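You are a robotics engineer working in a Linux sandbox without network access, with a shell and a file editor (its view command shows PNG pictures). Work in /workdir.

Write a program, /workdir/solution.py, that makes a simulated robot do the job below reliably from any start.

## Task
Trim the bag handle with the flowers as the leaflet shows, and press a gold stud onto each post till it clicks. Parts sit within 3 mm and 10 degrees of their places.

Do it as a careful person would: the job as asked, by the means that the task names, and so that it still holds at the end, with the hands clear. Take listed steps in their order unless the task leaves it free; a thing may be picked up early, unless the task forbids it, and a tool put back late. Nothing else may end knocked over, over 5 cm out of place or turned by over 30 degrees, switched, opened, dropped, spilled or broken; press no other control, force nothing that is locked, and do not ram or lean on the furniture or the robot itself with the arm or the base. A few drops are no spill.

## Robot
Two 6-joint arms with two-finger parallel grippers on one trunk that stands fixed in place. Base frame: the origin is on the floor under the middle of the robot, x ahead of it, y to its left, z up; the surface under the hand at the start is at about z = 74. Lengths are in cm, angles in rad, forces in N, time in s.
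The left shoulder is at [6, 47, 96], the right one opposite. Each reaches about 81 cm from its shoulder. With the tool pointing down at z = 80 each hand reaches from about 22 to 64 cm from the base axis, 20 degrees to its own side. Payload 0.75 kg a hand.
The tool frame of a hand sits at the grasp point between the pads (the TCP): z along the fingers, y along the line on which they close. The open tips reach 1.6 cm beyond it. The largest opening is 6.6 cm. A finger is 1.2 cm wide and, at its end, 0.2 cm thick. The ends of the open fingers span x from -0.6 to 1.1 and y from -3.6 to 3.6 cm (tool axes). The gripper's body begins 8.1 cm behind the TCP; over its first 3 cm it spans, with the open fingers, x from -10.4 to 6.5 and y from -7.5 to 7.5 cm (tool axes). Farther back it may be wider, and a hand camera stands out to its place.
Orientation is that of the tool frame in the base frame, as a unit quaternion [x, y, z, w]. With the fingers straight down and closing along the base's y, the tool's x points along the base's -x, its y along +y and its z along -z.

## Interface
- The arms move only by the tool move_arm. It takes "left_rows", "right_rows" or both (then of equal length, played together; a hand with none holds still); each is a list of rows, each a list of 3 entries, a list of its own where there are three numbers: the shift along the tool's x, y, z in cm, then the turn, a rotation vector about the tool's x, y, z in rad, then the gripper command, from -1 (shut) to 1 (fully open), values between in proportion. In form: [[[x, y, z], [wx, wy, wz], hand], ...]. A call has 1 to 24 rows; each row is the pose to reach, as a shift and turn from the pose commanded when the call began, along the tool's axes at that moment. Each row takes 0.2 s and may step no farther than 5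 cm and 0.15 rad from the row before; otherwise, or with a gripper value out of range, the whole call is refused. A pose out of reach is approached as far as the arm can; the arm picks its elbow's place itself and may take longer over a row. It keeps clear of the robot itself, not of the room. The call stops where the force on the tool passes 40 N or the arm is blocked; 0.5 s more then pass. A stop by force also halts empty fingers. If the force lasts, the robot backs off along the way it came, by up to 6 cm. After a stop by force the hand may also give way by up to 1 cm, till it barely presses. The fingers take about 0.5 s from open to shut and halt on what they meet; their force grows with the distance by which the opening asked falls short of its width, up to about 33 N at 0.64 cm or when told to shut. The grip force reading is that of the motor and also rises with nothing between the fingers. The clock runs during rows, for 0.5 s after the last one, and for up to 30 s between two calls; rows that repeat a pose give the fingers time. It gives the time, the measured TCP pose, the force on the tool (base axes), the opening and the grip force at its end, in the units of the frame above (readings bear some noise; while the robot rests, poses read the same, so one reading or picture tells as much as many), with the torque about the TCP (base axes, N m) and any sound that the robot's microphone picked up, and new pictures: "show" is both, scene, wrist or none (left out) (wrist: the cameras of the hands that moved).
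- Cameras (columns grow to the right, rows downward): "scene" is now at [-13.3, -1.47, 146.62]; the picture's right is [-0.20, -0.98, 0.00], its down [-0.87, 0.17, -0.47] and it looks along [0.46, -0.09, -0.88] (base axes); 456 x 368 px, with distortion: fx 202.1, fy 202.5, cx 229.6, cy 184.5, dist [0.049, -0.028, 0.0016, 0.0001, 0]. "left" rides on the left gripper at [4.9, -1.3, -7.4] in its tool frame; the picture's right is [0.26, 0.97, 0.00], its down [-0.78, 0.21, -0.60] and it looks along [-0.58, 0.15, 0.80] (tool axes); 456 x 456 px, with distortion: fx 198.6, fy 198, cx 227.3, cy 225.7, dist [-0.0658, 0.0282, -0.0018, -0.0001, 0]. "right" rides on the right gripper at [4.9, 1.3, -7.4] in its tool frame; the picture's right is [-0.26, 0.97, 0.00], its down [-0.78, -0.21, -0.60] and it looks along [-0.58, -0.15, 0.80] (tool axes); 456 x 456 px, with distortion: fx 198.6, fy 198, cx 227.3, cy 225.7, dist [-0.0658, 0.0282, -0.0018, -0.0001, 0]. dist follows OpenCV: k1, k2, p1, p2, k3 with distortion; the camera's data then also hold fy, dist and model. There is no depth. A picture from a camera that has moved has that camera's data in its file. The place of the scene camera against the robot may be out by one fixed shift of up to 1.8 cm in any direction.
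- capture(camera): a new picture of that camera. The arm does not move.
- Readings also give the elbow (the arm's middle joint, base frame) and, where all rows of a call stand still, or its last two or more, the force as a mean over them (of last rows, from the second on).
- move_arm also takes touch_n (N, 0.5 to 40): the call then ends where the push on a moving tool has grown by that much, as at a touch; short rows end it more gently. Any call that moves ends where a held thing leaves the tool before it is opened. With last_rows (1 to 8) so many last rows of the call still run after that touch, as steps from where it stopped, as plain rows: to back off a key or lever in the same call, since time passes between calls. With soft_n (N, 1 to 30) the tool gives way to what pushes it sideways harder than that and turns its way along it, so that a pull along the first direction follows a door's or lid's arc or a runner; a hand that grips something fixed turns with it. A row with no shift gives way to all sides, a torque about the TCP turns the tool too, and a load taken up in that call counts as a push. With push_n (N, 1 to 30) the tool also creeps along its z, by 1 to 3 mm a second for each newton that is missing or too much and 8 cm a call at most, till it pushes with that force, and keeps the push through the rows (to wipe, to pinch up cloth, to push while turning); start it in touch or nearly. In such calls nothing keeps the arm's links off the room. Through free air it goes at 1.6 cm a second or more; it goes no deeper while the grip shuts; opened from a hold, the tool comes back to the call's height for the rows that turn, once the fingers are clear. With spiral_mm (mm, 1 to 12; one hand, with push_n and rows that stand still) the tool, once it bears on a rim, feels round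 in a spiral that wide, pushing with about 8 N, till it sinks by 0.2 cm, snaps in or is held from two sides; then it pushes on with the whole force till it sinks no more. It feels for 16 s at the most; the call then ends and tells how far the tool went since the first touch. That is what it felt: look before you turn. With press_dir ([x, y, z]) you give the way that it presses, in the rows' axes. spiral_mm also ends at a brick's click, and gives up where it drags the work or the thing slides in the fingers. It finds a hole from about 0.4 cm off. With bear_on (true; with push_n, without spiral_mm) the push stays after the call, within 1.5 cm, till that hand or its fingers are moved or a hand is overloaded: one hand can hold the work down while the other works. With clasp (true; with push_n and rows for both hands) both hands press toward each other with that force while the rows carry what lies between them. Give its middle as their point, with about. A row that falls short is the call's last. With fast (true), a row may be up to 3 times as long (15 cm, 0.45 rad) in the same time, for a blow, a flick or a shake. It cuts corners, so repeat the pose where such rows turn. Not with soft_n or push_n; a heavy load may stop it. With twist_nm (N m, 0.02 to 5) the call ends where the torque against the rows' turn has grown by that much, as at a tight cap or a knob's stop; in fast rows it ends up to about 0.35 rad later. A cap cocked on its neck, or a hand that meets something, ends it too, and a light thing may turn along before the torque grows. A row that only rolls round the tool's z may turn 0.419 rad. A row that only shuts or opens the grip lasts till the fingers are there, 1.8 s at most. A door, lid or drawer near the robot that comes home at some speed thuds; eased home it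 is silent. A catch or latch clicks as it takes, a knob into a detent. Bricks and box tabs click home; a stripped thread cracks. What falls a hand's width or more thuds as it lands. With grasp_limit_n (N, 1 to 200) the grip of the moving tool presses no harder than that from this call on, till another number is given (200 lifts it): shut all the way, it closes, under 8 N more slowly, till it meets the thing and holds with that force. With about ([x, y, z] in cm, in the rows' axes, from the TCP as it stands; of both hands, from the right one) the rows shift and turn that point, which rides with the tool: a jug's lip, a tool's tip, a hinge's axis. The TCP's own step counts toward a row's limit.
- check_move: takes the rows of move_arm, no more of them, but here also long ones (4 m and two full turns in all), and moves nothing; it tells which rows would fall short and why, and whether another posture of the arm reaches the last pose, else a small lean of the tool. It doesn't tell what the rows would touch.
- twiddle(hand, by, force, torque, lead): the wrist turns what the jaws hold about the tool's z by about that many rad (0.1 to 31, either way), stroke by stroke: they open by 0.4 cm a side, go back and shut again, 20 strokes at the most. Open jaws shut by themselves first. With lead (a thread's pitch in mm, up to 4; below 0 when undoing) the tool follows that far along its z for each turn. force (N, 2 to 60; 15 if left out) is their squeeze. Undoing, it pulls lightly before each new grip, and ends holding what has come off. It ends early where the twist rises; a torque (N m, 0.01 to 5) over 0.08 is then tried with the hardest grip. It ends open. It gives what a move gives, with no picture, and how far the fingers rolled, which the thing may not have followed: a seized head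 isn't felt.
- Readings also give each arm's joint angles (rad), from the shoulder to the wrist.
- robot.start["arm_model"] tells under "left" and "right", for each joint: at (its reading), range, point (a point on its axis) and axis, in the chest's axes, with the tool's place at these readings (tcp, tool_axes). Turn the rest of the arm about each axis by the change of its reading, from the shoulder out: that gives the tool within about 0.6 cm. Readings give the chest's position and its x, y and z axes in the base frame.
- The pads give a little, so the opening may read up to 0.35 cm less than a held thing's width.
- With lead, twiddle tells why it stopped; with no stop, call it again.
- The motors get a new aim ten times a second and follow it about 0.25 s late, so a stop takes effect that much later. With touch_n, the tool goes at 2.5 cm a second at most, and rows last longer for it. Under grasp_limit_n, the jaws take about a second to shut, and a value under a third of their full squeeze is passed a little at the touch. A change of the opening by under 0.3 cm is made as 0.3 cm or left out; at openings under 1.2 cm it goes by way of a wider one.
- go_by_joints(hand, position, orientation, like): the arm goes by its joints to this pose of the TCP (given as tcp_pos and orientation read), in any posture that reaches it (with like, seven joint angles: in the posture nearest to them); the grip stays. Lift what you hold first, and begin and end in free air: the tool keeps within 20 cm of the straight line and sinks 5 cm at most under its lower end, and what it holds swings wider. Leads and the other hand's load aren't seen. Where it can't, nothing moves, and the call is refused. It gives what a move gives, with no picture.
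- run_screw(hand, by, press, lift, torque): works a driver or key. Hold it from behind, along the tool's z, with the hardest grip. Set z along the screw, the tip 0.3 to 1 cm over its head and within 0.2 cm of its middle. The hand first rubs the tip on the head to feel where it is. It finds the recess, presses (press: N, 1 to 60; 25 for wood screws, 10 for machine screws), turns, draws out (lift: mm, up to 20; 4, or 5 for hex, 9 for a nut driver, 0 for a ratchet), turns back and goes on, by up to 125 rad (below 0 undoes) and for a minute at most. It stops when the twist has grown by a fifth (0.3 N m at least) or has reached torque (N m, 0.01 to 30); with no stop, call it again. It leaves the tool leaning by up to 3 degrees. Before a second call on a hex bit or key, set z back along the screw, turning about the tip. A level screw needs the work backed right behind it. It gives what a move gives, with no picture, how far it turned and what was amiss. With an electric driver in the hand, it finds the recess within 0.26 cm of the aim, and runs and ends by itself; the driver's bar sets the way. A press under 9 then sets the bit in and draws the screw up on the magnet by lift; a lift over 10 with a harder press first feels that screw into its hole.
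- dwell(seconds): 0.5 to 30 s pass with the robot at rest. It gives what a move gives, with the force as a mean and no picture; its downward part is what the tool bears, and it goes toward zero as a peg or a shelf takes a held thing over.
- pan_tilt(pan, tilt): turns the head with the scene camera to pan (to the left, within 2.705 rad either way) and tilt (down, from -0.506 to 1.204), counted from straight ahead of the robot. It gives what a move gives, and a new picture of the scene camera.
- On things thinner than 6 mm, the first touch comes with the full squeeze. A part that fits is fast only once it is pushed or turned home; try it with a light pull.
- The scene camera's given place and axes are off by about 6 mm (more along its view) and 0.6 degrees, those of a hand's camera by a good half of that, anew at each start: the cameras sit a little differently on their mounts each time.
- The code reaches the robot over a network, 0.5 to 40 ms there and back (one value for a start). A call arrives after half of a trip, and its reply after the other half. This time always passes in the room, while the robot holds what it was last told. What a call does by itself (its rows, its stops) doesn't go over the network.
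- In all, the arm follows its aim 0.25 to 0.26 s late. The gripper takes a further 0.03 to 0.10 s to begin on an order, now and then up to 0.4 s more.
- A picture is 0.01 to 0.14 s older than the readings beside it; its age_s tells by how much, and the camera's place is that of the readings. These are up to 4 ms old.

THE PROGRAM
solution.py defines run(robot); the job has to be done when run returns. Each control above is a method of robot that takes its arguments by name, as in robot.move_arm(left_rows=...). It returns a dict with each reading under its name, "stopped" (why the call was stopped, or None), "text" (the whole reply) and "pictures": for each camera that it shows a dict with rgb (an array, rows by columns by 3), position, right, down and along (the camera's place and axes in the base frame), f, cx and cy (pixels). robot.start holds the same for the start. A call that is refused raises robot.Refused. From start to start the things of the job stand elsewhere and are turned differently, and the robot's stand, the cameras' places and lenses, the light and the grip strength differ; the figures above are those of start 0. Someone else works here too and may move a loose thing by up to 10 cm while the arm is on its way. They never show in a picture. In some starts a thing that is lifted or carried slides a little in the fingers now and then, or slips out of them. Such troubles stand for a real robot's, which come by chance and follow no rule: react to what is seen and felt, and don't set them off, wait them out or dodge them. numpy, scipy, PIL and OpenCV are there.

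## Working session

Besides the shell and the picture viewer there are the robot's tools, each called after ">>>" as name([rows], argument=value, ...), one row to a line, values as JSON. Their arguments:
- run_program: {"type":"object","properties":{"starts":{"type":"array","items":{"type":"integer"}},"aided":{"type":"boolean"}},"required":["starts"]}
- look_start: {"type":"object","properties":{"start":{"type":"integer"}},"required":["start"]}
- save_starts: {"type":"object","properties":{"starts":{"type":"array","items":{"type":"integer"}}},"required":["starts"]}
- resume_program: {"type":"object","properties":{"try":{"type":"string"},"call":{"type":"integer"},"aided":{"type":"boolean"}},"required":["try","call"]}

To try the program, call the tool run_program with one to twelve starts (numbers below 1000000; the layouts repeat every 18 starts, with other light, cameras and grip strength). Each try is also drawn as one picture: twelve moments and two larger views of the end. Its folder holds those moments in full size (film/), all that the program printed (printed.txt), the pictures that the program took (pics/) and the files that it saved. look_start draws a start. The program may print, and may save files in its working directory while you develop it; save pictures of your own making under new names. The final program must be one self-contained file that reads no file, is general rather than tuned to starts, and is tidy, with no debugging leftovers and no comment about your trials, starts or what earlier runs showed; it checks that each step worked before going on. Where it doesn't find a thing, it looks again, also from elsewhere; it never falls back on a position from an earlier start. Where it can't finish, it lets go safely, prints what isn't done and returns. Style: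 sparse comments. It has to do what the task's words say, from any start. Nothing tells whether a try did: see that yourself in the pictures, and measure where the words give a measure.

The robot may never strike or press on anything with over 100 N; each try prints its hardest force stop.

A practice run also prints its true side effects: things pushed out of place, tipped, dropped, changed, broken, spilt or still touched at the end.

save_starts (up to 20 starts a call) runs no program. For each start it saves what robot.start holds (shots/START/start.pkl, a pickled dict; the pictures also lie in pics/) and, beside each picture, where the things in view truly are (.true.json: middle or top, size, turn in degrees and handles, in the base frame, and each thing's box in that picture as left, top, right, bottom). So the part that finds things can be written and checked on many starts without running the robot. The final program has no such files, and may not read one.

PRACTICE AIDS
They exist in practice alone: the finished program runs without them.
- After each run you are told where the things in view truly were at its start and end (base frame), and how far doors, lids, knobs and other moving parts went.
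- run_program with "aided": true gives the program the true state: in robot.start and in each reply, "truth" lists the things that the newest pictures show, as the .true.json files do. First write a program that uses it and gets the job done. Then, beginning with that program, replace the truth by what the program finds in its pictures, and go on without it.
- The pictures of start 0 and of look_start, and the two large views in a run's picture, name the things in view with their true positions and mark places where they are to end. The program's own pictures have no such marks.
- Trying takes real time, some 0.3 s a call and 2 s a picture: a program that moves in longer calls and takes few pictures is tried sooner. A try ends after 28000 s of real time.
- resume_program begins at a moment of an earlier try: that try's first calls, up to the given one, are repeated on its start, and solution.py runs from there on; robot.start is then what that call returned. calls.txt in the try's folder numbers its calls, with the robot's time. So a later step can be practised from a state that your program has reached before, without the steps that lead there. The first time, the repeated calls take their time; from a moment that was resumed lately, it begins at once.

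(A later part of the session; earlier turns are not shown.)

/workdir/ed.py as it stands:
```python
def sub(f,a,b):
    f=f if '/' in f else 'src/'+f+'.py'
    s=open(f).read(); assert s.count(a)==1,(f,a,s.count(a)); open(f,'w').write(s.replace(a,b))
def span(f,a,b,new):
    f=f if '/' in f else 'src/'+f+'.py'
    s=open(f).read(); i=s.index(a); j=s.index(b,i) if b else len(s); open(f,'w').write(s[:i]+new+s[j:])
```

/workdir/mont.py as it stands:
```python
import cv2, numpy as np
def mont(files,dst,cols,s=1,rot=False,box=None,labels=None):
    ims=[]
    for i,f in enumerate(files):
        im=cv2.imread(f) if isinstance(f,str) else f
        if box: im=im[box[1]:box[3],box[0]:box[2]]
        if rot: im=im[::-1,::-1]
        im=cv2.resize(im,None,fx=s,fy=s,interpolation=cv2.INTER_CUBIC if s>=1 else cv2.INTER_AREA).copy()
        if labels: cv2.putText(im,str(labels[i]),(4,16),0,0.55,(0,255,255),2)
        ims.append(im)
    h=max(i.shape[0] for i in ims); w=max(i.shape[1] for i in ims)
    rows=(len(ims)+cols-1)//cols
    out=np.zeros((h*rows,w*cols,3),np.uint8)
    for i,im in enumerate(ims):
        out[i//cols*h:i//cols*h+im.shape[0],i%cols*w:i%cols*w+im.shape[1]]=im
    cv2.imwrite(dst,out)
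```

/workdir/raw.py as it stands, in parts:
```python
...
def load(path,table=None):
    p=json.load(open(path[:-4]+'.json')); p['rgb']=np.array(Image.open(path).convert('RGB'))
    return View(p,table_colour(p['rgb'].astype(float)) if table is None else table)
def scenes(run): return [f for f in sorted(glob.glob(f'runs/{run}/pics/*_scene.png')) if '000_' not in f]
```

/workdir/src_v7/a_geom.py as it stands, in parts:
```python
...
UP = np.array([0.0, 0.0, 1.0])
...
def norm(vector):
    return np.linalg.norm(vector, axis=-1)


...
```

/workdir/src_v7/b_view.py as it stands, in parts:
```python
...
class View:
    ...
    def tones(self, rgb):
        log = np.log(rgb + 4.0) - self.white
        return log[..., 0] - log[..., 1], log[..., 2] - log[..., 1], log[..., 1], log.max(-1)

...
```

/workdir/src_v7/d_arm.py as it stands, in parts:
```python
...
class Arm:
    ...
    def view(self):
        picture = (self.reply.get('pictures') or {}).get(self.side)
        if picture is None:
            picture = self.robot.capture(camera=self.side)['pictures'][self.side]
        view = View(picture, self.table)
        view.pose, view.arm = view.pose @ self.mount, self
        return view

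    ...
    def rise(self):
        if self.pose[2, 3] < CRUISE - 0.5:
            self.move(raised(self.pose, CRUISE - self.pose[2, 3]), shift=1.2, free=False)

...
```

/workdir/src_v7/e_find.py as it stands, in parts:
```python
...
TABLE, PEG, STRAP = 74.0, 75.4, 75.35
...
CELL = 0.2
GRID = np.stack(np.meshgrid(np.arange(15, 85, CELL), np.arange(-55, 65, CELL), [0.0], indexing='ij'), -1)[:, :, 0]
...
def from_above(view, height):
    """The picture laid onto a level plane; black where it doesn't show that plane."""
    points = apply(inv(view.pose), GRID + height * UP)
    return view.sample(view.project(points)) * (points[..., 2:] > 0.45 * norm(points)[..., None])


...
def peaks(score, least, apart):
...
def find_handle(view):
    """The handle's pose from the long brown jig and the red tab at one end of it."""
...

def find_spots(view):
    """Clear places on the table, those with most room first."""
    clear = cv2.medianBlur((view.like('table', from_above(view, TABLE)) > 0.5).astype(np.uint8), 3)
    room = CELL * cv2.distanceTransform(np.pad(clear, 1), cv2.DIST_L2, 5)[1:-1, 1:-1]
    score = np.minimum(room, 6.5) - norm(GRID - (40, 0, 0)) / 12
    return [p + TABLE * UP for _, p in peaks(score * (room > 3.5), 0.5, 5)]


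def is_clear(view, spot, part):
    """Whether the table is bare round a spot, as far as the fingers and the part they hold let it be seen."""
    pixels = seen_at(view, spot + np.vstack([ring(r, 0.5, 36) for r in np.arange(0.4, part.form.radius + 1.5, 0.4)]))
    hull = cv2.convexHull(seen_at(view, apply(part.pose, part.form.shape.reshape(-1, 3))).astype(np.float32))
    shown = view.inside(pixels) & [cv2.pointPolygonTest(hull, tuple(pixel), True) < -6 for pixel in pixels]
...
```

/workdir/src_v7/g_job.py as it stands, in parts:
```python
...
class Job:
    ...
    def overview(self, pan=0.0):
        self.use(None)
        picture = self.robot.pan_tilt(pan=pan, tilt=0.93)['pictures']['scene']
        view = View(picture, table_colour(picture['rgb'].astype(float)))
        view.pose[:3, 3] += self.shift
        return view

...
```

```bash
cd /workdir && sed -n 320,620p src/g_job.py
```

```text
            fit = fit_part(view, part.form, part.colour, part.pose, [0.7 if first else 0.3] * 3 + turn, (16, 12) * first + NEAR)
            if fit.share > (0.6 if first else 0.3):
                part.pose = fit.place
            elif not (self.sight(view, part, 3) if first else fit.share > 0.15):
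                raise Snag('%s is lost from sight' % part)
            part.pose = raised(part.pose, max(TABLE - 0.5 - apply(part.pose, part.form.shape)[..., 2].min(), 0))
            return part.pose @ grip.tool

        grip = self.approach(part, index)
        arm = grip.arm
        part.failed.append(part.pose @ grip.tool)
        arm.grip = 2 * grip.holds.opening / OPEN - 1
        try:
            self.home_in(arm, part.pose @ grip.tool, aim, [4.5, 1.8, 0.5, 0], 0.15)
        except Snag:
            part.lost = True
            raise
        grip.tool = grip.taken = inv(part.pose) @ arm.pose
        grip.part = part
        if part.pose[2, 3] > TABLE + 0.9 and part.kind != 'stud':
            self.fixtures.append(Thing(PEG_FORM, raised(part.pose, -0.8)))
        self.grip = grip
        arm.fingers(0, grasp_limit_n=200 if part.kind == 'stud' else 20)
        self.check_hold()
        arm.move(raised(arm.pose, max(CARRY - part.pose[2, 3], 2)), shift=0.7, free=False, show='wrist')
        self.sight_held(arm.view(), True)
        part.failed.clear()

    def is_held(self):
        return abs(self.grip.arm.opening - self.grip.holds.width) < (0.2 if self.grip.part.kind == 'stud' else 0.6)

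    def check_hold(self):
        if not self.is_held():
            raise Snag('%s is not in the fingers' % self.grip.part)

    def sight_held(self, view, first):
        """Notes how the part sits in the fingers; a flower that has swung between them is marked to be laid down."""
        grip, part = self.grip, self.grip.part
        self.check_hold()
        slide = 0.3 if first else 0.15
        sigma = [slide, 0.1, slide] + ([0.01, 0.03, 1e-4] if part.kind == 'stud' else [0.05, 0.05, 0.08])
        fit = fit_part(view, part.form, part.colour, grip.arm.pose @ inv(grip.tool), sigma, (12,) * first + NEAR)
        tool, swung = inv(fit.place) @ grip.arm.pose, False
        if part.kind != 'stud':
            swung = norm(tool[2, :3] - grip.taken[2, :3]) > 0.14 if fit.share > 0.45 else is_swung(fit, part.colour, grip.tool)
        if swung:
            grip.seat, part.lost = None, True
        elif fit.share > (0.3 if part.kind == 'stud' else 0.45):
            grip.tool = tool
        part.pose = grip.arm.pose @ inv(grip.tool)

    def let_go(self, gap):
        grip, self.grip = self.grip, None
        grip.part.pose = grip.arm.pose @ inv(grip.tool)
        grip.arm.fingers(min(max(grip.arm.opening, grip.holds.width) + gap, OPEN))

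    def lay_down(self):
        """Sets the held part down on a clear spot of the table, turned over if the grip is meant for that."""
        grip, arm, part = self.grip, self.grip.arm, self.grip.part
        others = self.others(part)
        turns = level((0, 0, 0), yaw_of(grip.goal))[None] if part.form is STUD_LYING and not grip.roll else turns_of(24)
        for spot in sorted(self.clear_spots(others), key=lambda spot: norm((spot - grip.goal)[:3, 3])):
            tip = tipped(part.form, grip.tool, grip.roll) if grip.roll else np.eye(4)
            hovers, ends = raised(spot @ turns @ grip.taken, CARRY - TABLE), spot @ turns @ tip @ grip.taken
            strain = worst(self.room.strain(arm, hovers), self.room.strain(arm, ends), self.room.crowding(ends, arm.opening + 1.5, others))
            if strain.min() < 1.3:
                arm.move(hovers[strain.argmin()], show='wrist')
                view = arm.view()
                self.sight_held(view, True)
                if is_clear(view, spot[:3, 3], part):
                    end = spot @ turns[strain.argmin()] @ tip @ grip.tool
                    if grip.roll:
                        arm.move(raised(end, 3))
                    arm.move(raised(end, 1.0))
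                    arm.move(raised(end, -0.2), shift=0.4, free=False)
                    self.check_hold()
                    self.let_go(1.5)
                    part.lost = part.may_be_over = part.lost or bool(grip.roll)
                    arm.rise()
                    return
        self.spots = find_spots(self.overview())
        raise Snag('there is no clear spot for %s' % part)

    def thread(self, index):
        """Lowers the held part over its post and lets go."""
        grip, arm, part = self.grip, self.grip.arm, self.grip.part

        def goal():
            return post @ frame(dither) @ grip.seat @ grip.tool

        def check_reach():
            if not all(arm.reaches(raised(goal(), height)) for height in (RELEASE[part.kind], 3.6)):
                grip.seat = None
                raise Snag('post %d is out of reach with this grip' % (index + 1))

        def sight(view, first=False):
            nonlocal post
            self.sight_held(view, first)
            if grip.seat is None:
                raise Snag('%s has swung in the fingers' % part)
            ray = (part.pose - view.pose)[:3, 3]
            post = frame(OVERSHOOT[part.kind] * ray / norm(ray) * (1, 1, 0)) @ self.sight_post(view, index, first)

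        def aim(view, _):
            sight(view)
            check_reach()
            return goal()

        def where():
            return (inv(post) @ part.pose)[:3, 3]

        def is_on(*path):
            arm.move(*path, shift=0.3, free=False, show='wrist')
            sight(arm.view())
            return where()[2] < POST_HEIGHT - 0.2 and norm(where()[:2]) < 0.35

        post, dither, grip.tries = self.posts[arm][index], DITHER[0], grip.tries + 1
        check_reach()
        arm.move(raised(goal(), 3.6), show='wrist')
        sight(arm.view(), True)
        for dither in DITHER:
            check_reach()
            self.home_in(arm, goal(), aim, [2.5, 1.9], 0.08)
            if norm((where() - dither)[:2]) > 0.25 or where()[2] > POST_HEIGHT + 0.75:
                continue
            if is_on(raised(goal(), 0.9)) or where()[2] < POST_HEIGHT + 0.4 and is_on(*[frame(way) @ goal() for way in WIGGLE]):
                if is_on(raised(arm.pose, RELEASE[part.kind] - where()[2])):
                    self.let_go(1.1 if part.kind == 'stud' else 0.7)
                    return
        grip.seat, part.lost = None, True
        raise Snag('%s missed its post' % part)

    def press(self, arm, index, force):
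        """Pushes a stud home with the fingertips."""
        tips = (turns_of(24)[:, None] @ holding([tilt for tilt in TILTS if tilt >= 0], STUD_TOP, STUD_TOP + 0.05)).reshape(-1, 4, 4)
        poses = self.posts[arm][index] @ tips
        turn = Rotation.from_matrix((inv(arm.pose) @ poses)[:, :3, :3]).magnitude()
        tip = tips[np.argmin(self.room.strain(arm, poses, 0.05) + 0.3 * turn)]
        arm.fingers(0.6)
        self.home_in(arm, self.posts[arm][index] @ tip, lambda view, first: self.sight_post(view, index, first) @ tip, [1.2, 0.4], 0.08)
        arm.press(self.posts[arm][index] @ tip, force)

    def straighten(self, part, index):
        """Grips a flower on its post and turns it to where it belongs."""
        seat = level(SEAT[part.kind] * UP, part.turn)
        others = [other for other in self.others(part) if other.form in (LARGE, SMALL)]
        grip = easiest(Grip(self.room, arm, self.holds(part), self.posts[arm][index] @ seat, self.posts[arm][index] @ part.form.turns,
                            others, part.failed) for arm in self.arms)
        arm, tool = grip.arm, seat @ grip.tool
        part.failed.append(self.posts[arm][index] @ tool)
        self.use(arm)
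        arm.rise()
        arm.grip = 2 * grip.holds.opening / OPEN - 1
        self.home_in(arm, self.posts[arm][index] @ tool, lambda view, first: self.sight_post(view, index, first) @ tool, [5, 2, 0.7, 0], 0.08)
        post = self.posts[arm][index]
        try:
            arm.fingers(0, grasp_limit_n=8)
            arm.move(post @ level(0.05 * UP, -part.turn) @ inv(post) @ arm.pose, shift=0.1, free=False)
        finally:
            arm.fingers(min(max(arm.opening, grip.holds.width) + 0.7, OPEN))
        part.failed.clear()

    def recover(self):
        """Gets clear after a snag; keeps a part that is still held."""
        try:
            if self.grip is not None and not self.is_held():
                self.grip.part.lost = True
                self.let_go(1.0)
            for arm in self.arms:
                arm.rise()
        except Snag:
            pass

    def is_there(self, part, index):
        """Looks for a part on its post, if need be from a second side; gives the arm that saw it."""
        view = None
        for _ in range(2):
            view = self.watch(index, view)
            part.lost = not self.is_on_post(view, part, index)
            if not part.lost:
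                return view.arm
            view.arm.rise()
        return None

    def mount(self, part, index):
        """Gets a part onto its post from wherever it is, and sees or hears that it sits."""
        forces, brought = iter(FORCES + FORCES[-1:] * TRIES), False
        for arm in self.arms:
            arm.clicked = False
        for _ in range(TRIES):
            try:
                if self.grip is None:
                    arm = (brought or self.fixtures[index].is_near(part, 2.5)) and self.is_there(part, index)
                    check, brought, self.shaken = self.shaken or brought and not arm, False, False
                    if check:
                        self.true_up(np.inf)
                    if arm:
                        if part.kind == 'stud' and not any(hand.clicked for hand in self.arms):
                            if not check:
                                self.press(arm, index, next(forces))
                            if not arm.clicked:
                                continue
                        part.seated = True
                        self.stacks[index].append(part)
                        return
                    self.take(part, index)
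                if self.grip.seat is None or self.grip.tries > 2:
                    self.lay_down()
                else:
                    brought = True
                    self.thread(index)
            except Snag:
                self.shaken |= any(abs((inv(self.room.handle) @ arm.pose)[1, 3]) < 9 for arm in self.arms)
                self.recover()
        raise Trouble('%s would not go onto post %d' % (part, index + 1))

    def is_put_right(self, index, limit):
        """Looks at the flowers on a post; puts back one that is off it, and straightens one turned by more than the limit."""
        stack, view, misses = self.stacks[index], None, 0
        for _ in range(10):
            try:
                view = self.watch(index, view if misses else None)
                gone = [part for part in stack[:2] if not self.is_on_post(view, part, index)]
                askew = [part for part in stack[:2] if abs(part.turn) > np.radians(limit)]
                misses = misses + 1 if gone else 0
                if misses > 2 and gone == stack[-len(gone):]:
                    for part in gone:
                        stack.remove(part)
                        part.seated, part.lost, part.turn = False, True, 0.0
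                    for part in gone:
                        self.mount(part, index)
                elif gone:
                    raise Snag('a flower is not seen on its post')
                elif askew:
                    self.straighten(askew[0], index)
                else:
                    return True
            except Snag:
                self.recover()
        return False

    def true_up(self, limit):
        """Gives the posts whose flowers could not be put right."""
        return [index for index in range(5)[::-1] if self.stacks[index] and not self.is_put_right(index, limit)]

    def next_stud(self):
        """A loose stud and an open post that suit each other."""
        studs = [part for part in self.studs if not part.seated]
        posts = [index for index, stack in enumerate(self.stacks) if len(stack) < 3]
        if not studs:
            self.studs.append(Part('stud', 'gold'))
            return self.studs[-1], posts[0]
        strains = np.array([[self.onward(part, part.pose, index, self.arms, self.others(part)).strain
                             for index in posts] for part in studs])
        rows, columns = linear_sum_assignment(np.minimum(strains, 1.3) ** 2)
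        row, column = min(zip(rows, columns), key=lambda pair: posts[pair[1]])
        return studs[row], posts[column]

    def work(self):
        self.survey()
        for layer in (self.flowers[:5], self.flowers[5:]):
            for index, part in enumerate(layer):
                self.mount(part, index)
            self.true_up(4.5)
        for _ in self.stacks:
            self.mount(*self.next_stud())
        wrong = self.true_up(6.5)
        for index in wrong:
            print('Not done: the flowers on post %d do not sit right.' % (index + 1))
        if not wrong:
            print('Done: ten flowers sit in their places and five studs have clicked.')

    def finish(self):
        """Puts down what is still held and takes the hands clear."""
        for attempt in range(5):
            try:
                if self.grip is not None and attempt < 3:
                    self.lay_down()
                elif self.grip is not None:
                    self.let_go(1.5)
                self.use(None)
                return
            except Snag:
                self.recover()


def run(robot):
    job = Job(robot)
    try:
        job.work()
    except (Trouble, Snag, ValueError) as trouble:
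        left = [str(part) for part in job.flowers if not part.seated] + ['%d studs' % (5 - sum(part.seated for part in job.studs))]
        print('Stopped: %s. Not done: %s.' % (trouble, ', '.join(left)))
    finally:
        job.finish()
```

```bash
cd /workdir && cat dev/hooks.py dev/resume.py dev/slips.py; cat tr.sh rp.py raw.py t_spots.py ed.py; ls runs | tail -20
```

```text
# DEV
import pickle as _pickle, traceback as _tb, time as _time
np.set_printoptions(precision=2, suppress=True, linewidth=200)
LOG, FITS, TR, STATE = [], [], open('trace.txt', 'w'), {}
DEG = np.array([1, 1, 1, 57.3, 57.3, 57.3])


def trace(*a):
    print(len(LOG), *a, file=TR, flush=True)


class Spy:
    def __init__(self, robot):
        self._r = robot
        self.start, self.Refused = robot.start, robot.Refused
        self.truth = robot.start.get('truth')
        STATE['spy'] = self

    def __getattr__(self, name):
        def call(**kw):
            try:
                r = getattr(self._r, name)(**kw)
            except self.Refused as e:
                LOG.append((name, kw, {}))
                trace('REFUSED', name, e)
                raise
            slim = dict(r)
            slim['pictures'] = {k: {a: b for a, b in p.items() if a != 'rgb'} for k, p in (r.get('pictures') or {}).items()}
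            LOG.append((name, kw, slim))
            if r.get('truth'):
                self.truth = r['truth']
            odd = [l for l in r.get('text', '').split('\n') if l.startswith('heard') or 'short' in l]
            if odd or r.get('stopped'):
                self.stop = (r.get('stopped') or odd[0])[:62]
                trace('!!', name, r.get('stopped'), [l[:200] for l in odd])
            return r
        return call


def nearest(name, p):
    t = [x for x in STATE['spy'].truth or [] if x['name'] == name]
    if not t:
        return ''
    x = min(t, key=lambda x: norm(np.array(x['centre'][:2]) - p[:2]))
    return 'T(%.1f %.1f %.1f y%d t%d)' % (*x['centre'][:2], x['foot_top_z'][0], x['yaw'], x['tilt'])


FN = {v: k for k, v in list(globals().items()) if isinstance(v, Form)}
NAMES = {f: n for k, n in (('large', 'large flower'), ('small', 'small flower'), ('stud', 'press stud')) for f in FORMS[k]}
_fit_part, _fit_handle, _fits_fallen = fit_part, fit_handle, fits_fallen


def fits_fallen(*a):
    STATE['quiet'] = True
    fits = _fits_fallen(*a)
    STATE['quiet'] = False
    best = [max([f for f in fits if f.form is form], key=lambda f: f.match) for form in FORMS[a[1]]]
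    trace('  fallen', a[3], *['%s %.2f t%d y%d z%.1f |' % (FN[f.form], f.match, np.degrees(np.arccos(min(f.place[2, 2], 1))), np.degrees(yaw_of(f.place)), f.place[2, 3]) for f in best], nearest(NAMES[best[0].form], a[3]))
    return fits


def fit_part(view, form, colour, guess, sigma, reaches):
    f = _fit_part(view, form, colour, guess, sigma, reaches)
    if not STATE.get('quiet'):
        FITS.append((len(LOG), 'part', view.pose, (FN[form], colour, guess, sigma, reaches), f.place))
        trace('  part', FN[form], colour, 'sh %.2f' % f.share, f.place[:3, 3], 'd', untwist(inv(guess) @ f.place) * DEG, nearest(NAMES[form], f.place[:3, 3]))
    return f


def fit_handle(view, guess, index, stacks, sigma, reaches):
    f = _fit_handle(view, guess, index, stacks, sigma, reaches)
    FITS.append((len(LOG), 'handle', view.pose, (guess, index, [[(p.kind, p.colour, p.turn) for p in s] for s in stacks], sigma, reaches), f.place))
    job = STATE['job']
    rel = untwist(inv(f.place) @ job.grip.arm.pose @ inv(job.grip.tool) @ inv(job.grip.seat)) * DEG if job.grip and job.grip.seat is not None else ''
    trace('  hndl', index, [p.hits for p in f.pieces], f.place[:3, 3], 'd', untwist(inv(guess) @ f.place) * DEG, 'rel', rel)
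    return f


def _wrap(name):
    inner = getattr(Job, name)

    def outer(self, *a, **k):
        STATE['job'] = self
        if name in ('mount', 'take', 'search', 'lay_down', 'thread', 'recover', 'press', 'study_handle', 'straighten', 'is_put_right'):
            trace(name.upper(), *[x for x in a if isinstance(x, (Part, int))])
        if name == 'straighten':
            print(len(LOG), 'straighten', a[0].kind, a[1], '%.0f' % np.degrees(a[0].turn))
        try:
            r = inner(self, *a, **k)
        except Snag as e:
            if not hasattr(e, 'told'):
                e.told = 1
                trace('SNAG', e)
                if STATE.get('last') != (len(LOG), str(e)) and STATE.setdefault('n', 0) < 10:
                    STATE['n'] += 1
                    print(len(LOG), 'snag', e, STATE['spy'].stop[-34:] if 'stopped' in str(e) else '')
                STATE['last'] = (len(LOG), str(e))
            raise
        if name == 'choose':
            trace('  choose', r.arm.side, 'tilt %.2f' % np.arcsin(-r.tool[2, 0]), 'strain %.2f' % r.strain, 'flip' if r.roll else 'relay' if r.seat is None else '', r.goal[:3, 3])
        if name == 'take':
            trace('  opening', self.grip.arm.opening)
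        if name == 'search':
            STATE['f'] = STATE.get('f', 0) + 1
            if STATE['f'] < 10:
              print(len(LOG), 'found', FN[a[0].form], nearest(NAMES[a[0].form], a[0].pose[:3, 3]))
            trace('found', FN[a[0].form], a[0].pose[:3, 3], 'y%d' % np.degrees(yaw_of(a[0].pose)))
        if name == 'is_on_post':
            trace(name, r, '%.1f' % np.degrees(a[1].turn))
            if not r and STATE.get('miss') != (a[1], a[2]):
                print(len(LOG), 'not on post', a[2], a[1].kind)
            STATE['miss'] = None if r else (a[1], a[2])
        if name == 'press' and not a[0].clicked:
            print(len(LOG), 'no click', a[1], a[2])
        return r
    setattr(Job, name, outer)


for _n in 'mount take search lay_down thread recover press is_on_post study_handle choose survey straighten is_put_right watch'.split():
    _wrap(_n)
_is_clear = is_clear


def is_clear(*a):
    r = _is_clear(*a)
    trace('  clear', r, a[1])
    return r


_run = run


def run(robot):
    spy = Spy(robot)
    try:
        _run(spy)
    except Exception:
        print(_tb.format_exc()[-900:])
    finally:
        try:
            verdict(spy)
        except Exception as e:
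            print('no verdict', e)
        print('seated', sum(len(s) for s in STATE['job'].stacks), 'calls', len(LOG), 'cpu %.0f' % _time.process_time())
        _pickle.dump((robot.start, LOG, FITS), open('log.pkl', 'wb'))


def verdict(spy):
    seen = {}
    for _, _, r in LOG[-60:]:
        for t in r.get('truth') or []:
            if t['name'] in NAMES.values():
                seen[t['name'][0], round((t['centre'][1] - STATE['job'].room.handle[1, 3]) / 5.6), round((t['centre'][0] - STATE['job'].room.handle[0, 3]) / 4)] = t
    out = []
    for n, per in (('l', 60), ('s', 72), ('p', 0)):
        ts = [seen.get((n, k, 0)) for k in (2, 1, 0, -1, -2)]
        out.append(' '.join('?' if t is None else '%d' % wrap(t['yaw'] + 90, per) + '!' * (t['tilt'] > 6) if per else '%.1f' % (t['centre'][2] - 76) for t in ts))
    print('END', ' | '.join(out))


_init = Job.__init__


def _resumed(self, robot):
    start = dict(robot.start)
    rows = [[[0, 0, -k], [0, 0, 0], 1] for k in (2, 4, 5, 5, 5)]
    start.update(robot.move_arm(left_rows=rows, right_rows=rows, show='wrist'))
    robot.start = start
    _init(self, robot)


Job.__init__ = _resumed


def find_handle(view):
    return level((49.5, -2.9, STRAP), -np.pi / 2)


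def _work(self):
    self.survey()
    for index, part in enumerate(self.flowers[:3]):
        part.pose = self.room.handle @ post_pose(index)
    for index, part in enumerate(self.flowers[:4]):
        self.mount(part, index)
    self.true_up(4.5)


Job.work = _work


# forced drops: the fingers open at some point on the way
_send = Arm.send


def _dropping(self, commands, grip=None, **options):
    job = STATE.get('job')
    rng = STATE.setdefault('rng', np.random.default_rng(int(abs(self.robot.start['left_tcp_pos'][0] * 1000)) + 1))
    if job and job.grip and grip is None and self.grip < -0.9 and self.pose[2, 3] > 78 and not job.grip.roll:
        part = job.grip.part
        if not hasattr(part, 'fate'):
            part.fate = rng.choice([0, 0, 0, 1, 2]) if rng.random() < (0.7 if part.kind == 'stud' else 0.35) else -1
        part.fate -= 1
        if part.fate == -1:
            _send(self, commands[:max(1, int(len(commands) * rng.uniform(0.2, 1.0)))], show='none')
            self.fingers(min(self.opening + 1.2, OPEN))
            print(len(LOG), 'DROP', part.kind, (self.pose @ inv(job.grip.tool))[:3, 3])
            trace('DROP')
            raise Snag('dropped')
    return _send(self, commands, grip, **options)


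Arm.send = _dropping
#!/bin/bash
awk -v a=$2 -v b=$3 '$1>=a && $1<=b' /workdir/runs/$1/trace.txt | sed 's/  */ /g; s/\[ /[/g; s/ \]/]/g' | cut -c1-${4:-175}
import sys,glob,cv2,json
from mont import mont
run=sys.argv[1]; fs=sorted(glob.glob(f'runs/{run}/pics/*.png'),key=lambda f:int(f.split('/')[-1].split('_')[0]))
if len(sys.argv)==2:
    print([f.split('/')[-1][:-4] for f in fs if 'scene' in f],fs[-1]); sys.exit()
want=[i for a in sys.argv[2].split(',') for i in (range(int(a.split('-')[0]),int(a.split('-')[1])+1) if '-' in a else [int(a)])]
sc=float(sys.argv[3]) if len(sys.argv)>3 else .7
ims=[];lab=[]
for f in fs:
    n=int(f.split('/')[-1].split('_')[0])
    if n in want:
        im=cv2.imread(f); im=im if 'scene' in f else im[::-1,::-1]
        p=json.load(open(f[:-4]+'.json'))['position']
        ims.append(cv2.resize(im,None,fx=sc,fy=sc,interpolation=cv2.INTER_AREA)); lab.append('%d %s %.0f,%.0f,%.0f'%(n,f.split('_')[-1][0],*p))
mont(ims,'v/a.png',min(len(ims),int(1400/(456*sc))),1,False,None,lab)
from lib import *
from PIL import Image
def load(path,table=None):
    p=json.load(open(path[:-4]+'.json')); p['rgb']=np.array(Image.open(path).convert('RGB'))
    return View(p,table_colour(p['rgb'].astype(float)) if table is None else table)
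def scenes(run): return [f for f in sorted(glob.glob(f'runs/{run}/pics/*_scene.png')) if '000_' not in f]
from raw import *
import sys
ims=[];lab=[]
for d in sorted(glob.glob('runs/02[5-8]_*')+glob.glob('runs/033_*')):
    run=d[5:]; v=load(scenes(run)[0]); h=find_handle(v); sp=np.array(find_spots(v))
    like=v.like('table',from_above(v,TABLE)); 
    col=(like[:,(GRID[0,:,1]>-25)&(GRID[0,:,1]<25)]>0.5).mean(1)
    first=GRID[np.argmax(col>0.6),0,0]
    print(run[9:],'h%.0f e%.0f s%.0f n%d'%(h[0,3],first-h[0,3],sp[:,0].min()-h[0,3],len(sp)),end=' | ')
    if run in('033_start119','033_start111'):
        ims+=[np.clip(from_above(v,TABLE)[::-1,::-1,::-1],0,255).astype(np.uint8),cv2.cvtColor((255*like[::-1,::-1]).astype(np.uint8),cv2.COLOR_GRAY2BGR)]; lab+=[run,run]
mont(ims,'v/a.png',2,1,False,None,lab)
def sub(f,a,b):
    f=f if '/' in f else 'src/'+f+'.py'
    s=open(f).read(); assert s.count(a)==1,(f,a,s.count(a)); open(f,'w').write(s.replace(a,b))
def span(f,a,b,new):
    f=f if '/' in f else 'src/'+f+'.py'
    s=open(f).read(); i=s.index(a); j=s.index(b,i) if b else len(s); open(f,'w').write(s[:i]+new+s[j:])
029_start41
030_start41
031_start41
032_start37
032_start41
033_start108
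033_start109
033_start110
033_start111
033_start112
033_start113
033_start114
033_start115
033_start116
033_start117
033_start118
033_start119
034_start109
034_start111
034_start119
```

```bash
cd /workdir && cat lib.py | head -30; python3 t_spots.py; python3 rp.py 033_start111; python3 rp.py 033_start109
```

```text
import glob, pickle, json
for _f in sorted(glob.glob('/workdir/src/*.py')): exec(compile(open(_f).read(),_f,'exec'))
from mont import mont
np.set_printoptions(precision=3,suppress=True,linewidth=170)
def draw(view,pts,s=5,pad=14,cols=None):
    pts=[np.atleast_2d(p) for p in pts]; a=np.vstack(pts); a=a[view.inside(a)]
    lo=np.maximum(a.min(0)-pad,0).astype(int); hi=np.minimum(a.max(0)+pad,view.size-1).astype(int)
    im=cv2.resize(np.clip(view.rgb[lo[1]:hi[1],lo[0]:hi[0],::-1]*1.2,0,255).astype(np.uint8),None,fx=s,fy=s,interpolation=cv2.INTER_CUBIC)
    for P,c in zip(pts,cols or [(0,255,0),(0,0,255),(255,255,0),(255,0,255)]):
        for p in P: cv2.circle(im,tuple(((p-lo+.5)*s*16-8).astype(int)),20,c,-1,cv2.LINE_AA,4)
    return im[::-1,::-1].copy()
1 h48 e-28 s-22 n16 | 10 h58 e-30 s-25 n16 | 3 h58 e-31 s-27 n16 | 7 h49 e-27 s-21 n16 | 8 h48 e-27 s-21 n16 | 9 h62 e-37 s-31 n16 | 18 h54 e-31 s-26 n16 | 22 h60 e-36 s-31 n16 | 29 h57 e-31 s-29 n16 | 30 h54 e-33 s-27 n16 | 31 h46 e-27 s-20 n16 | 32 h59 e-33 s-31 n16 | 33 h54 e-31 s-26 n16 | 34 h47 e-27 s-21 n16 | 35 h48 e-27 s-22 n16 | 29 h57 e-31 s-30 n16 | 30 h54 e-33 s-27 n16 | 32 h59 e-33 s-27 n16 | 33 h54 e-31 s-26 n16 | 34 h47 e-27 s-21 n16 | 8 h47 e-27 s-21 n16 | 37 h49 e-28 s-22 n16 | 38 h58 e-30 s-26 n16 | 39 h58 e-36 s-30 n16 | 41 h47 e-27 s-22 n16 | 42 h48 e-28 s-23 n16 | 43 h48 e-27 s-21 n16 | 45 h58 e-36 s-28 n16 | 46 h58 e-34 s-25 n16 | 49 h46 e-27 s-20 n16 | 50 h58 e-36 s-31 n16 | 53 h49 e-28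 s-23 n16 | 58 h57 e-30 s-25 n16 | 108 h54 e-31 s-26 n16 | 109 h47 e-27 s-22 n16 | 110 h58 e-36 s-30 n16 | 111 h59 e-36 s-27 n16 | 112 h60 e-36 s-26 n16 | 113 h49 e-27 s-22 n16 | 114 h48 e-27 s-22 n16 | 115 h50 e-28 s-22 n16 | 116 h50 e-28 s-21 n16 | 117 h60 e-38 s-32 n16 | 118 h58 e-37 s-29 n16 | 119 h59 e-37 s-30 n16 | ['000_scene', '006_scene', '416_scene'] runs/033_start111/pics/437_left.png
['000_scene', '006_scene', '469_scene'] runs/033_start109/pics/497_left.png
```

View /workdir/v/a.png

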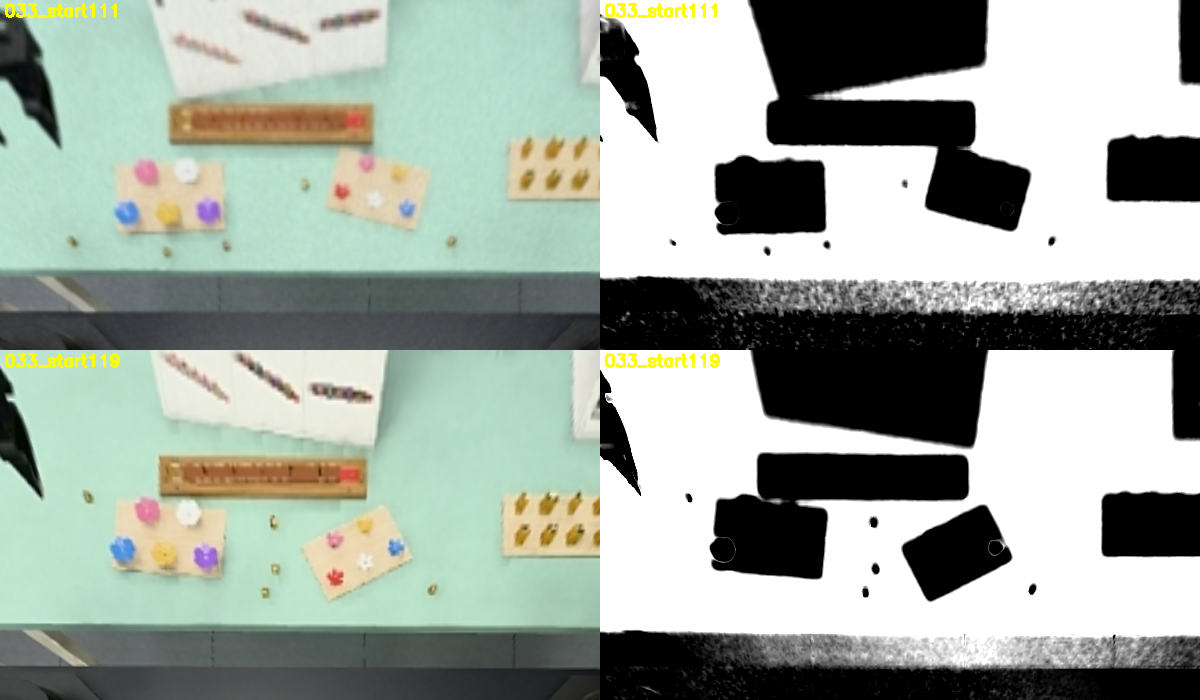

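```bash
cd /workdir && python3 - <<'E'
from ed import *
span('e_find','def find_spots(view):','def is_clear(','''def find_spots(view):
    """Clear places on the table, away from its front edge, those with most room first."""
    rgb = from_above(view, TABLE)
    clear = cv2.medianBlur(((view.like('table', rgb) > 0.5) & (view.tones(rgb)[2] > -0.35)).astype(np.uint8), 3)
    front = np.argmax(clear[:, abs(GRID[0, :, 1]) < 25].mean(1) > 0.6)
    clear[:front + int(2.5 / CELL)] = 0
    room = CELL * cv2.distanceTransform(np.pad(clear, 1), cv2.DIST_L2, 5)[1:-1, 1:-1]
    score = np.minimum(room, 6.5) - norm(GRID - (40, 0, 0)) / 12
    return [p + TABLE * UP for _, p in peaks(score * (room > 3.5), 0.5, 5)]


''')
E
cat > t_spots.py <<'E'
from raw import *
import sys
ims=[];lab=[]
show=sys.argv[1:]
for d in sorted(glob.glob('runs/02[5-8]_*')+glob.glob('runs/033_*')):
    run=d[5:]; v=load(scenes(run)[0]); h=find_handle(v); sp=np.array(find_spots(v))
    rgb=from_above(v,TABLE)
    like=(v.like('table',rgb)>0.5)&(v.tones(rgb)[2]>-0.35)
    col=like[:,(GRID[0,:,1]>-25)&(GRID[0,:,1]<25)].mean(1)
    first=GRID[np.argmax(col>0.6),0,0]
    print(run[9:],'h%.0f e%.0f s%.0f n%d'%(h[0,3],first-h[0,3],sp[:,0].min()-h[0,3],len(sp)),end=' | ')
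    if run[9:] in show:
        im=np.clip(rgb[...,::-1],0,255).astype(np.uint8); im[~like]//=2
        for k,p in enumerate(sp):
            cv2.circle(im,(int((p[1]+55)/CELL),int((p[0]-15)/CELL)),12,(0,0,255) if k<5 else (255,0,0),2)
        ims+=[im[::-1,::-1].copy()]; lab+=[run]
mont(ims,'v/a.png',2,1,False,None,lab)
E
python3 t_spots.py 119 111 109 117 108 110
```

```text
1 h48 e-27 s-18 n16 | 10 h58 e-28 s-21 n16 | 3 h58 e-28 s-22 n16 | 7 h49 e-27 s-18 n16 | 8 h48 e-27 s-17 n16 | 9 h62 e-29 s-22 n16 | 18 h54 e-28 s-21 n16 | 22 h60 e-28 s-20 n16 | 29 h57 e-28 s-21 n16 | 30 h54 e-29 s-21 n16 | 31 h46 e-26 s-18 n16 | 32 h59 e-29 s-22 n16 | 33 h54 e-29 s-21 n16 | 34 h47 e-27 s-19 n16 | 35 h48 e-27 s-19 n16 | 29 h57 e-28 s-21 n16 | 30 h54 e-29 s-21 n16 | 32 h59 e-29 s-23 n16 | 33 h54 e-29 s-21 n16 | 34 h47 e-27 s-16 n16 | 8 h47 e-26 s-17 n16 | 37 h49 e-27 s-18 n16 | 38 h58 e-28 s-22 n16 | 39 h58 e-28 s-22 n16 | 41 h47 e-27 s-17 n16 | 42 h48 e-27 s-16 n16 | 43 h48 e-27 s-18 n16 | 45 h58 e-29 s-21 n16 | 46 h58 e-28 s-21 n16 | 49 h46 e-27 s-18 n16 | 50 h58 e-28 s-21 n16 | 53 h49 e-27 s-19 n16 | 58 h57 e-28 s-21 n16 | 108 h54 e-29 s-22 n16 | 109 h47 e-27 s-15 n16 | 110 h58 e-28 s-22 n16 | 111 h59 e-29 s-22 n16 | 112 h60 e-29 s-20 n16 | 113 h49 e-27 s-17 n16 | 114 h48 e-27 s-16 n16 | 115 h50 e-27 s-18 n16 | 116 h50 e-27 s-17 n16 | 117 h60 e-29 s-21 n16 | 118 h58 e-29 s-22 n16 | 119 h59 e-29 s-22 n16 | 
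```

View /workdir/v/a.png

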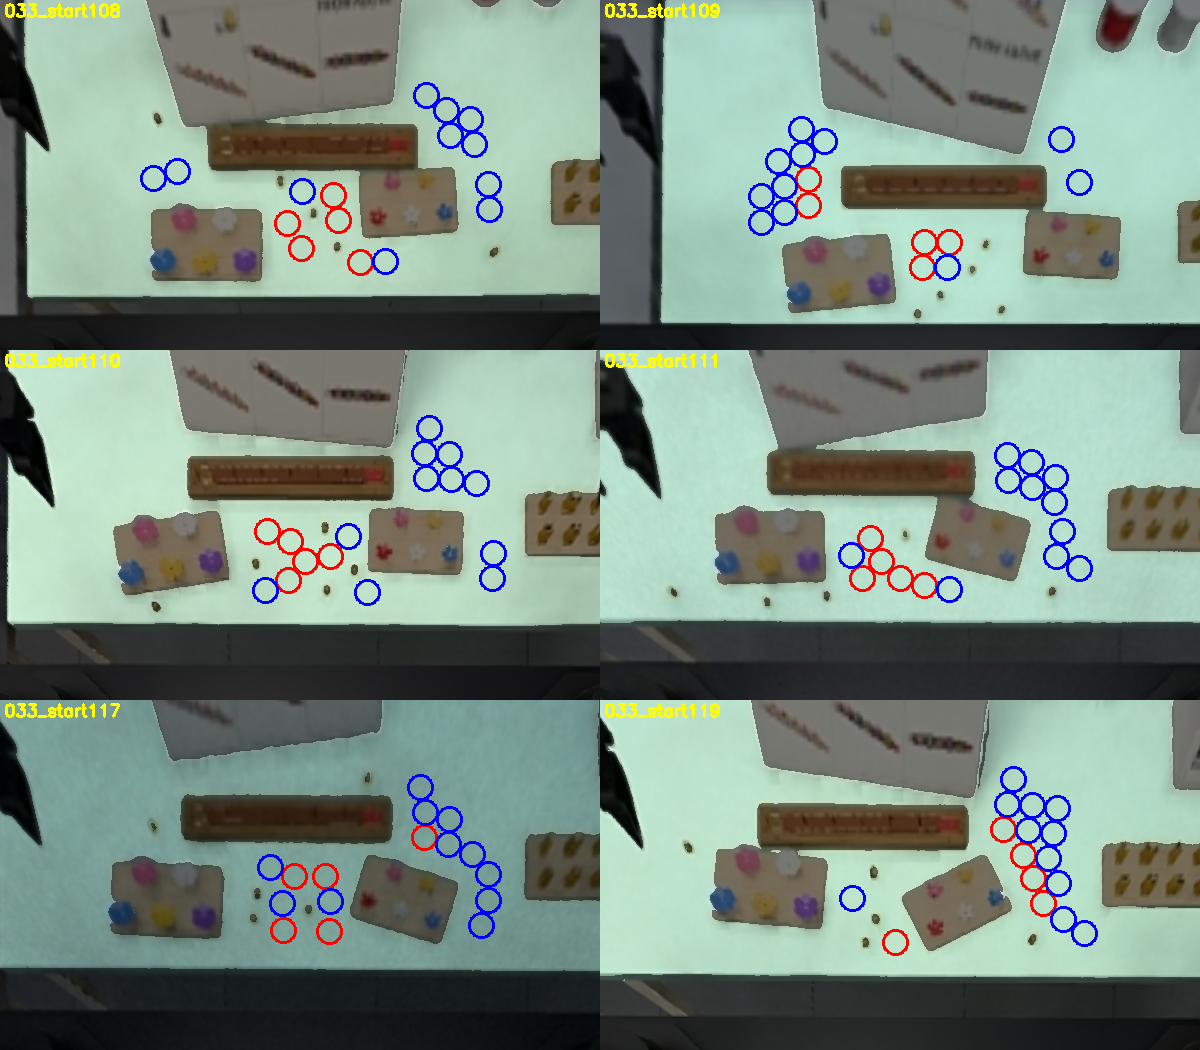

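```bash
cd /workdir && python3 - <<'E'
from ed import *
sub('g_job','''                    arm.rise()
                    return
        self.spots = find_spots(self.overview())''','''                    arm.rise()
                    return
                self.spots = [other for other in self.spots if norm(other - spot[:3, 3]) > 1]
        self.spots = find_spots(self.overview())''')
E
python3 rp.py 033_start111 255-294 0.42
```

```text
(no output)
```

View /workdir/v/a.png

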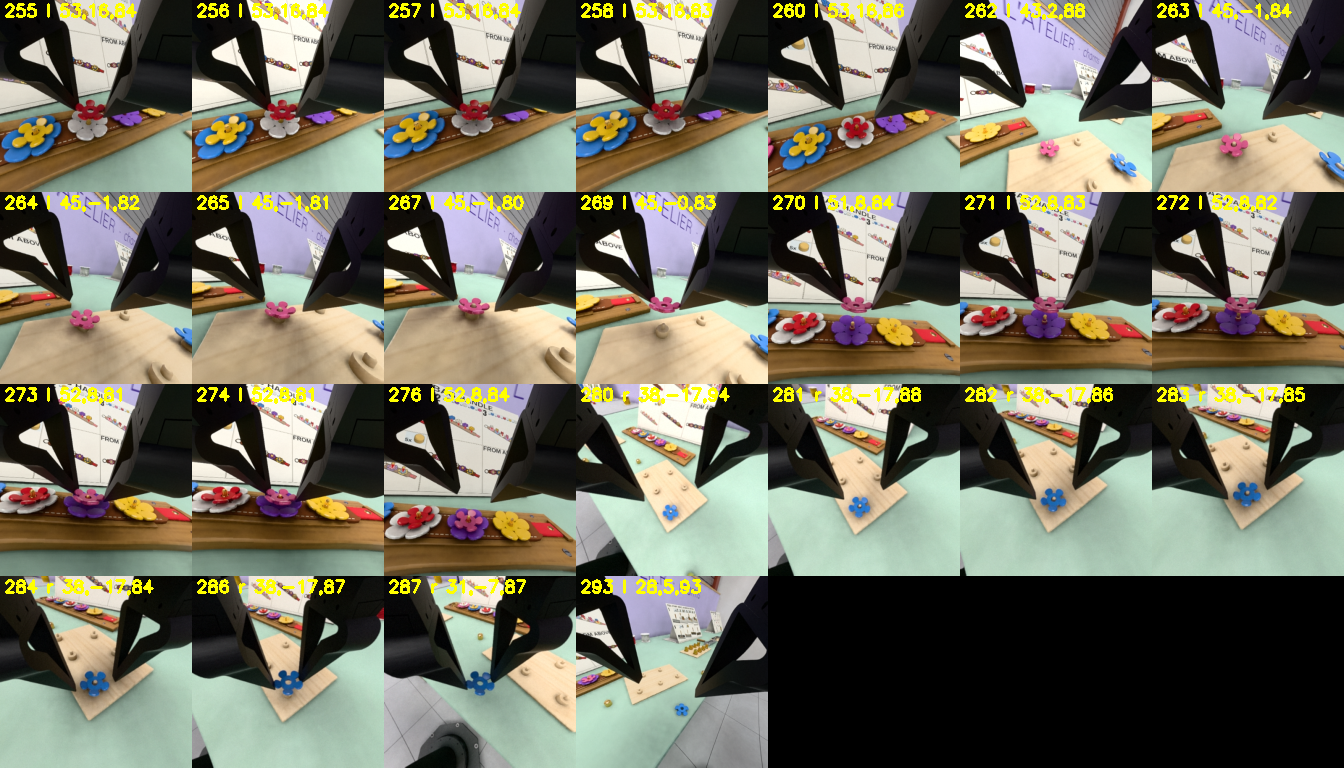

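```bash
cd /workdir && sed -n 280,300p runs/033_start111/calls.txt | cut -c1-260; python3 rp.py 033_start111 286-302 0.7
```

```text
280 641.0 s move_arm
281 642.3 s move_arm
282 644.2 s move_arm
283 649.6 s move_arm
284 650.9 s move_arm
285 654.0 s move_arm
286 656.8 s move_arm
287 662.1 s move_arm
288 667.4 s move_arm
289 668.3 s move_arm
290 670.5 s move_arm
291 671.9 s move_arm
292 673.2 s move_arm
293 674.5 s move_arm
294 675.9 s move_arm
295 677.2 s move_arm
296 678.6 s move_arm
297 679.9 s move_arm
298 681.2 s move_arm
299 682.0 s go_by_joints
300 684.1 s move_arm
```

View /workdir/v/a.png

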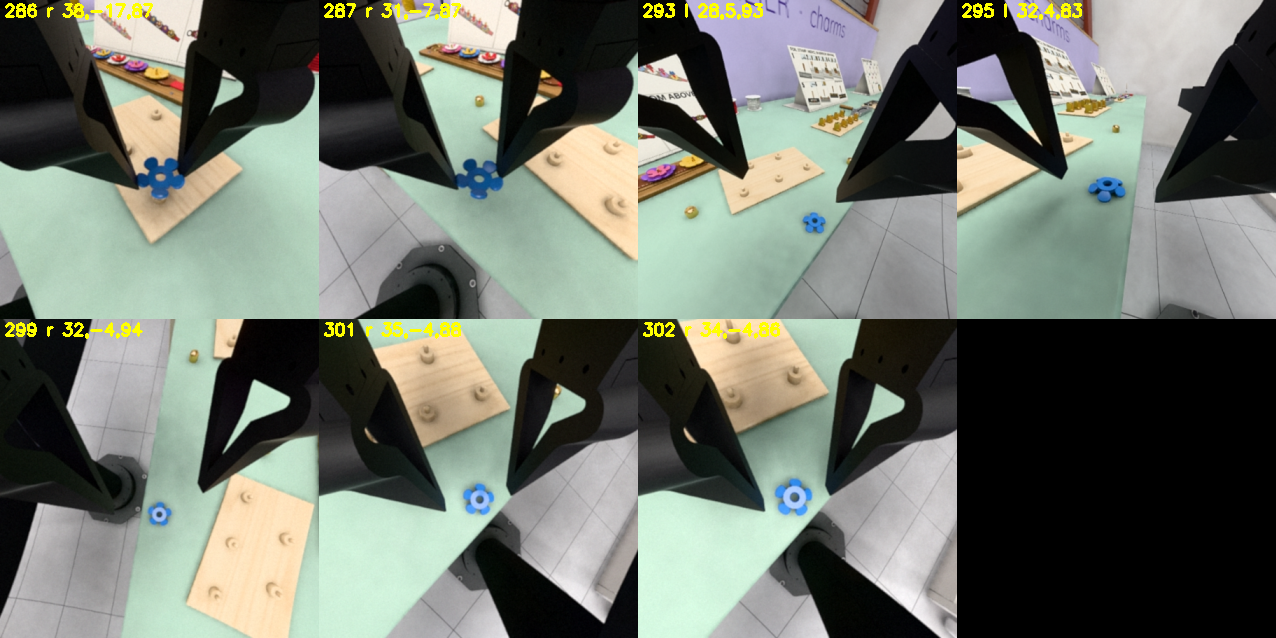

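```bash
cd /workdir && python3 rp.py 033_start111 301-345 0.45; sed -n 300,345p runs/033_start111/calls.txt | awk '{printf "%s:%s ", $1,$2}'
```

```text
300:684.1 301:689.4 302:691.5 303:692.8 304:694.4 305:698.9 306:703.4 307:706.3 308:709.2 309:714.5 310:719.8 311:720.8 312:722.9 313:724.2 314:726.2 315:731.5 316:732.2 317:736.9 318:740.1 319:743.0 320:748.4 321:750.5 322:752.0 323:753.0 324:753.7 325:755.6 326:761.0 327:762.1 328:765.2 329:767.8 330:773.1 331:777.3 332:781.5 333:786.2 334:789.4 335:792.1 336:797.5 337:801.6 338:803.9 339:805.3 340:806.6 341:808.0 342:809.7 343:811.2 344:812.0 345:813.3 
```

View /workdir/v/a.png

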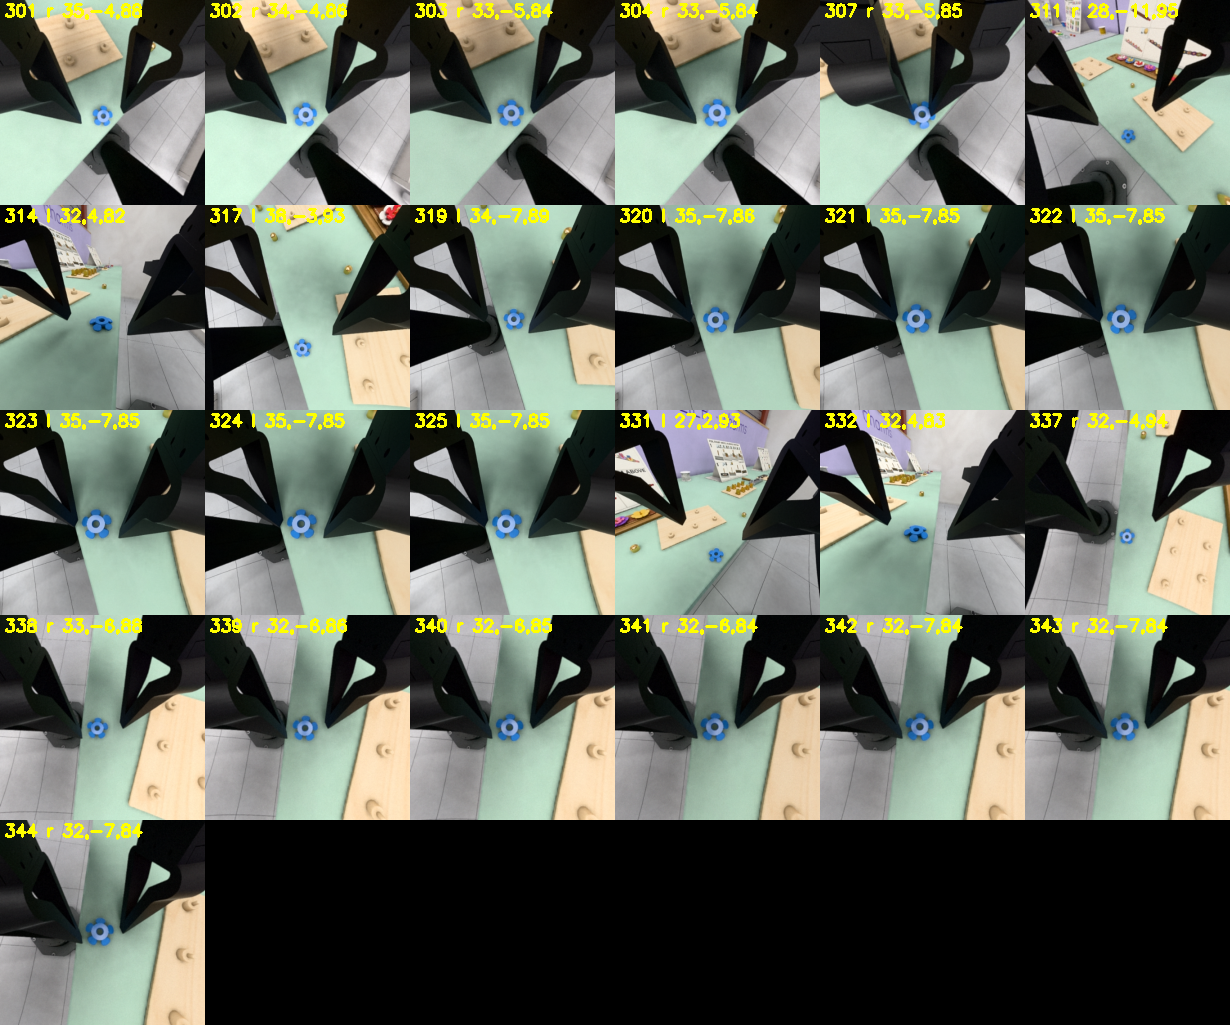

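```bash
cd /workdir && for d in runs/*; do if [ -f $d/trace.txt ]; then n=$(grep -c 'part SMALL_OVER' $d/trace.txt); m=$(grep -c 'part LARGE_OVER' $d/trace.txt); if [ $n -gt 0 -o $m -gt 0 ]; then echo -n "$d s$n l$m; "; fi; fi; done; echo; ls runs/033_start111; head -c 600 runs/033_start111/printed.txt; ls runs/034_start111; cat runs/034_start111/printed.txt | head -20
```

```text
runs/023_start1 s0 l10; runs/024_start1 s22 l0; runs/026_start22 s5 l0; 
calls.txt
film
film.png
pics
printed.txt
solution.py
Stopped: the small blue flower was not found. Not done: the small blue flower, 5 studs.
calls.txt
film
film.png
log.pkl
pics
printed.txt
solution.py
trace.txt
56 snag the left arm was stopped : the held thing left the tool; th
59 not on post 2 large
64 found LARGE T(53.3 11.6 74.0 y-41 t0)
70 snag something is in the way 
75 found LARGE T(53.3 11.6 74.0 y-41 t0)
144 snag the left arm was stopped : the held thing left the tool; th
148 not on post 4 large
156 found LARGE T(56.8 -1.1 74.6 y-145 t13)
161 snag a pose is out of reach 
170 found LARGE T(56.8 -1.1 74.6 y-145 t13)
180 snag the large yellow flower is not in the fingers 
189 found LARGE T(56.8 -0.8 74.4 y-141 t14)
244 snag the small yellow flower has moved 
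247 found SMALL T(49.0 -13.6 75.4 y-37 t0)
295 snag the small pink flower has moved 
298 found SMALL T(50.6 -7.1 75.4 y-54 t0)
477 no click 4 34
Done: ten flowers sit in their places and five studs have clicked.
END 0 -1 -1 0 -3 | -3 0 -1 -1 -6 | 0.8 0.8 0.8 0.8 0.8
seated 15 calls 492 cpu 134
```

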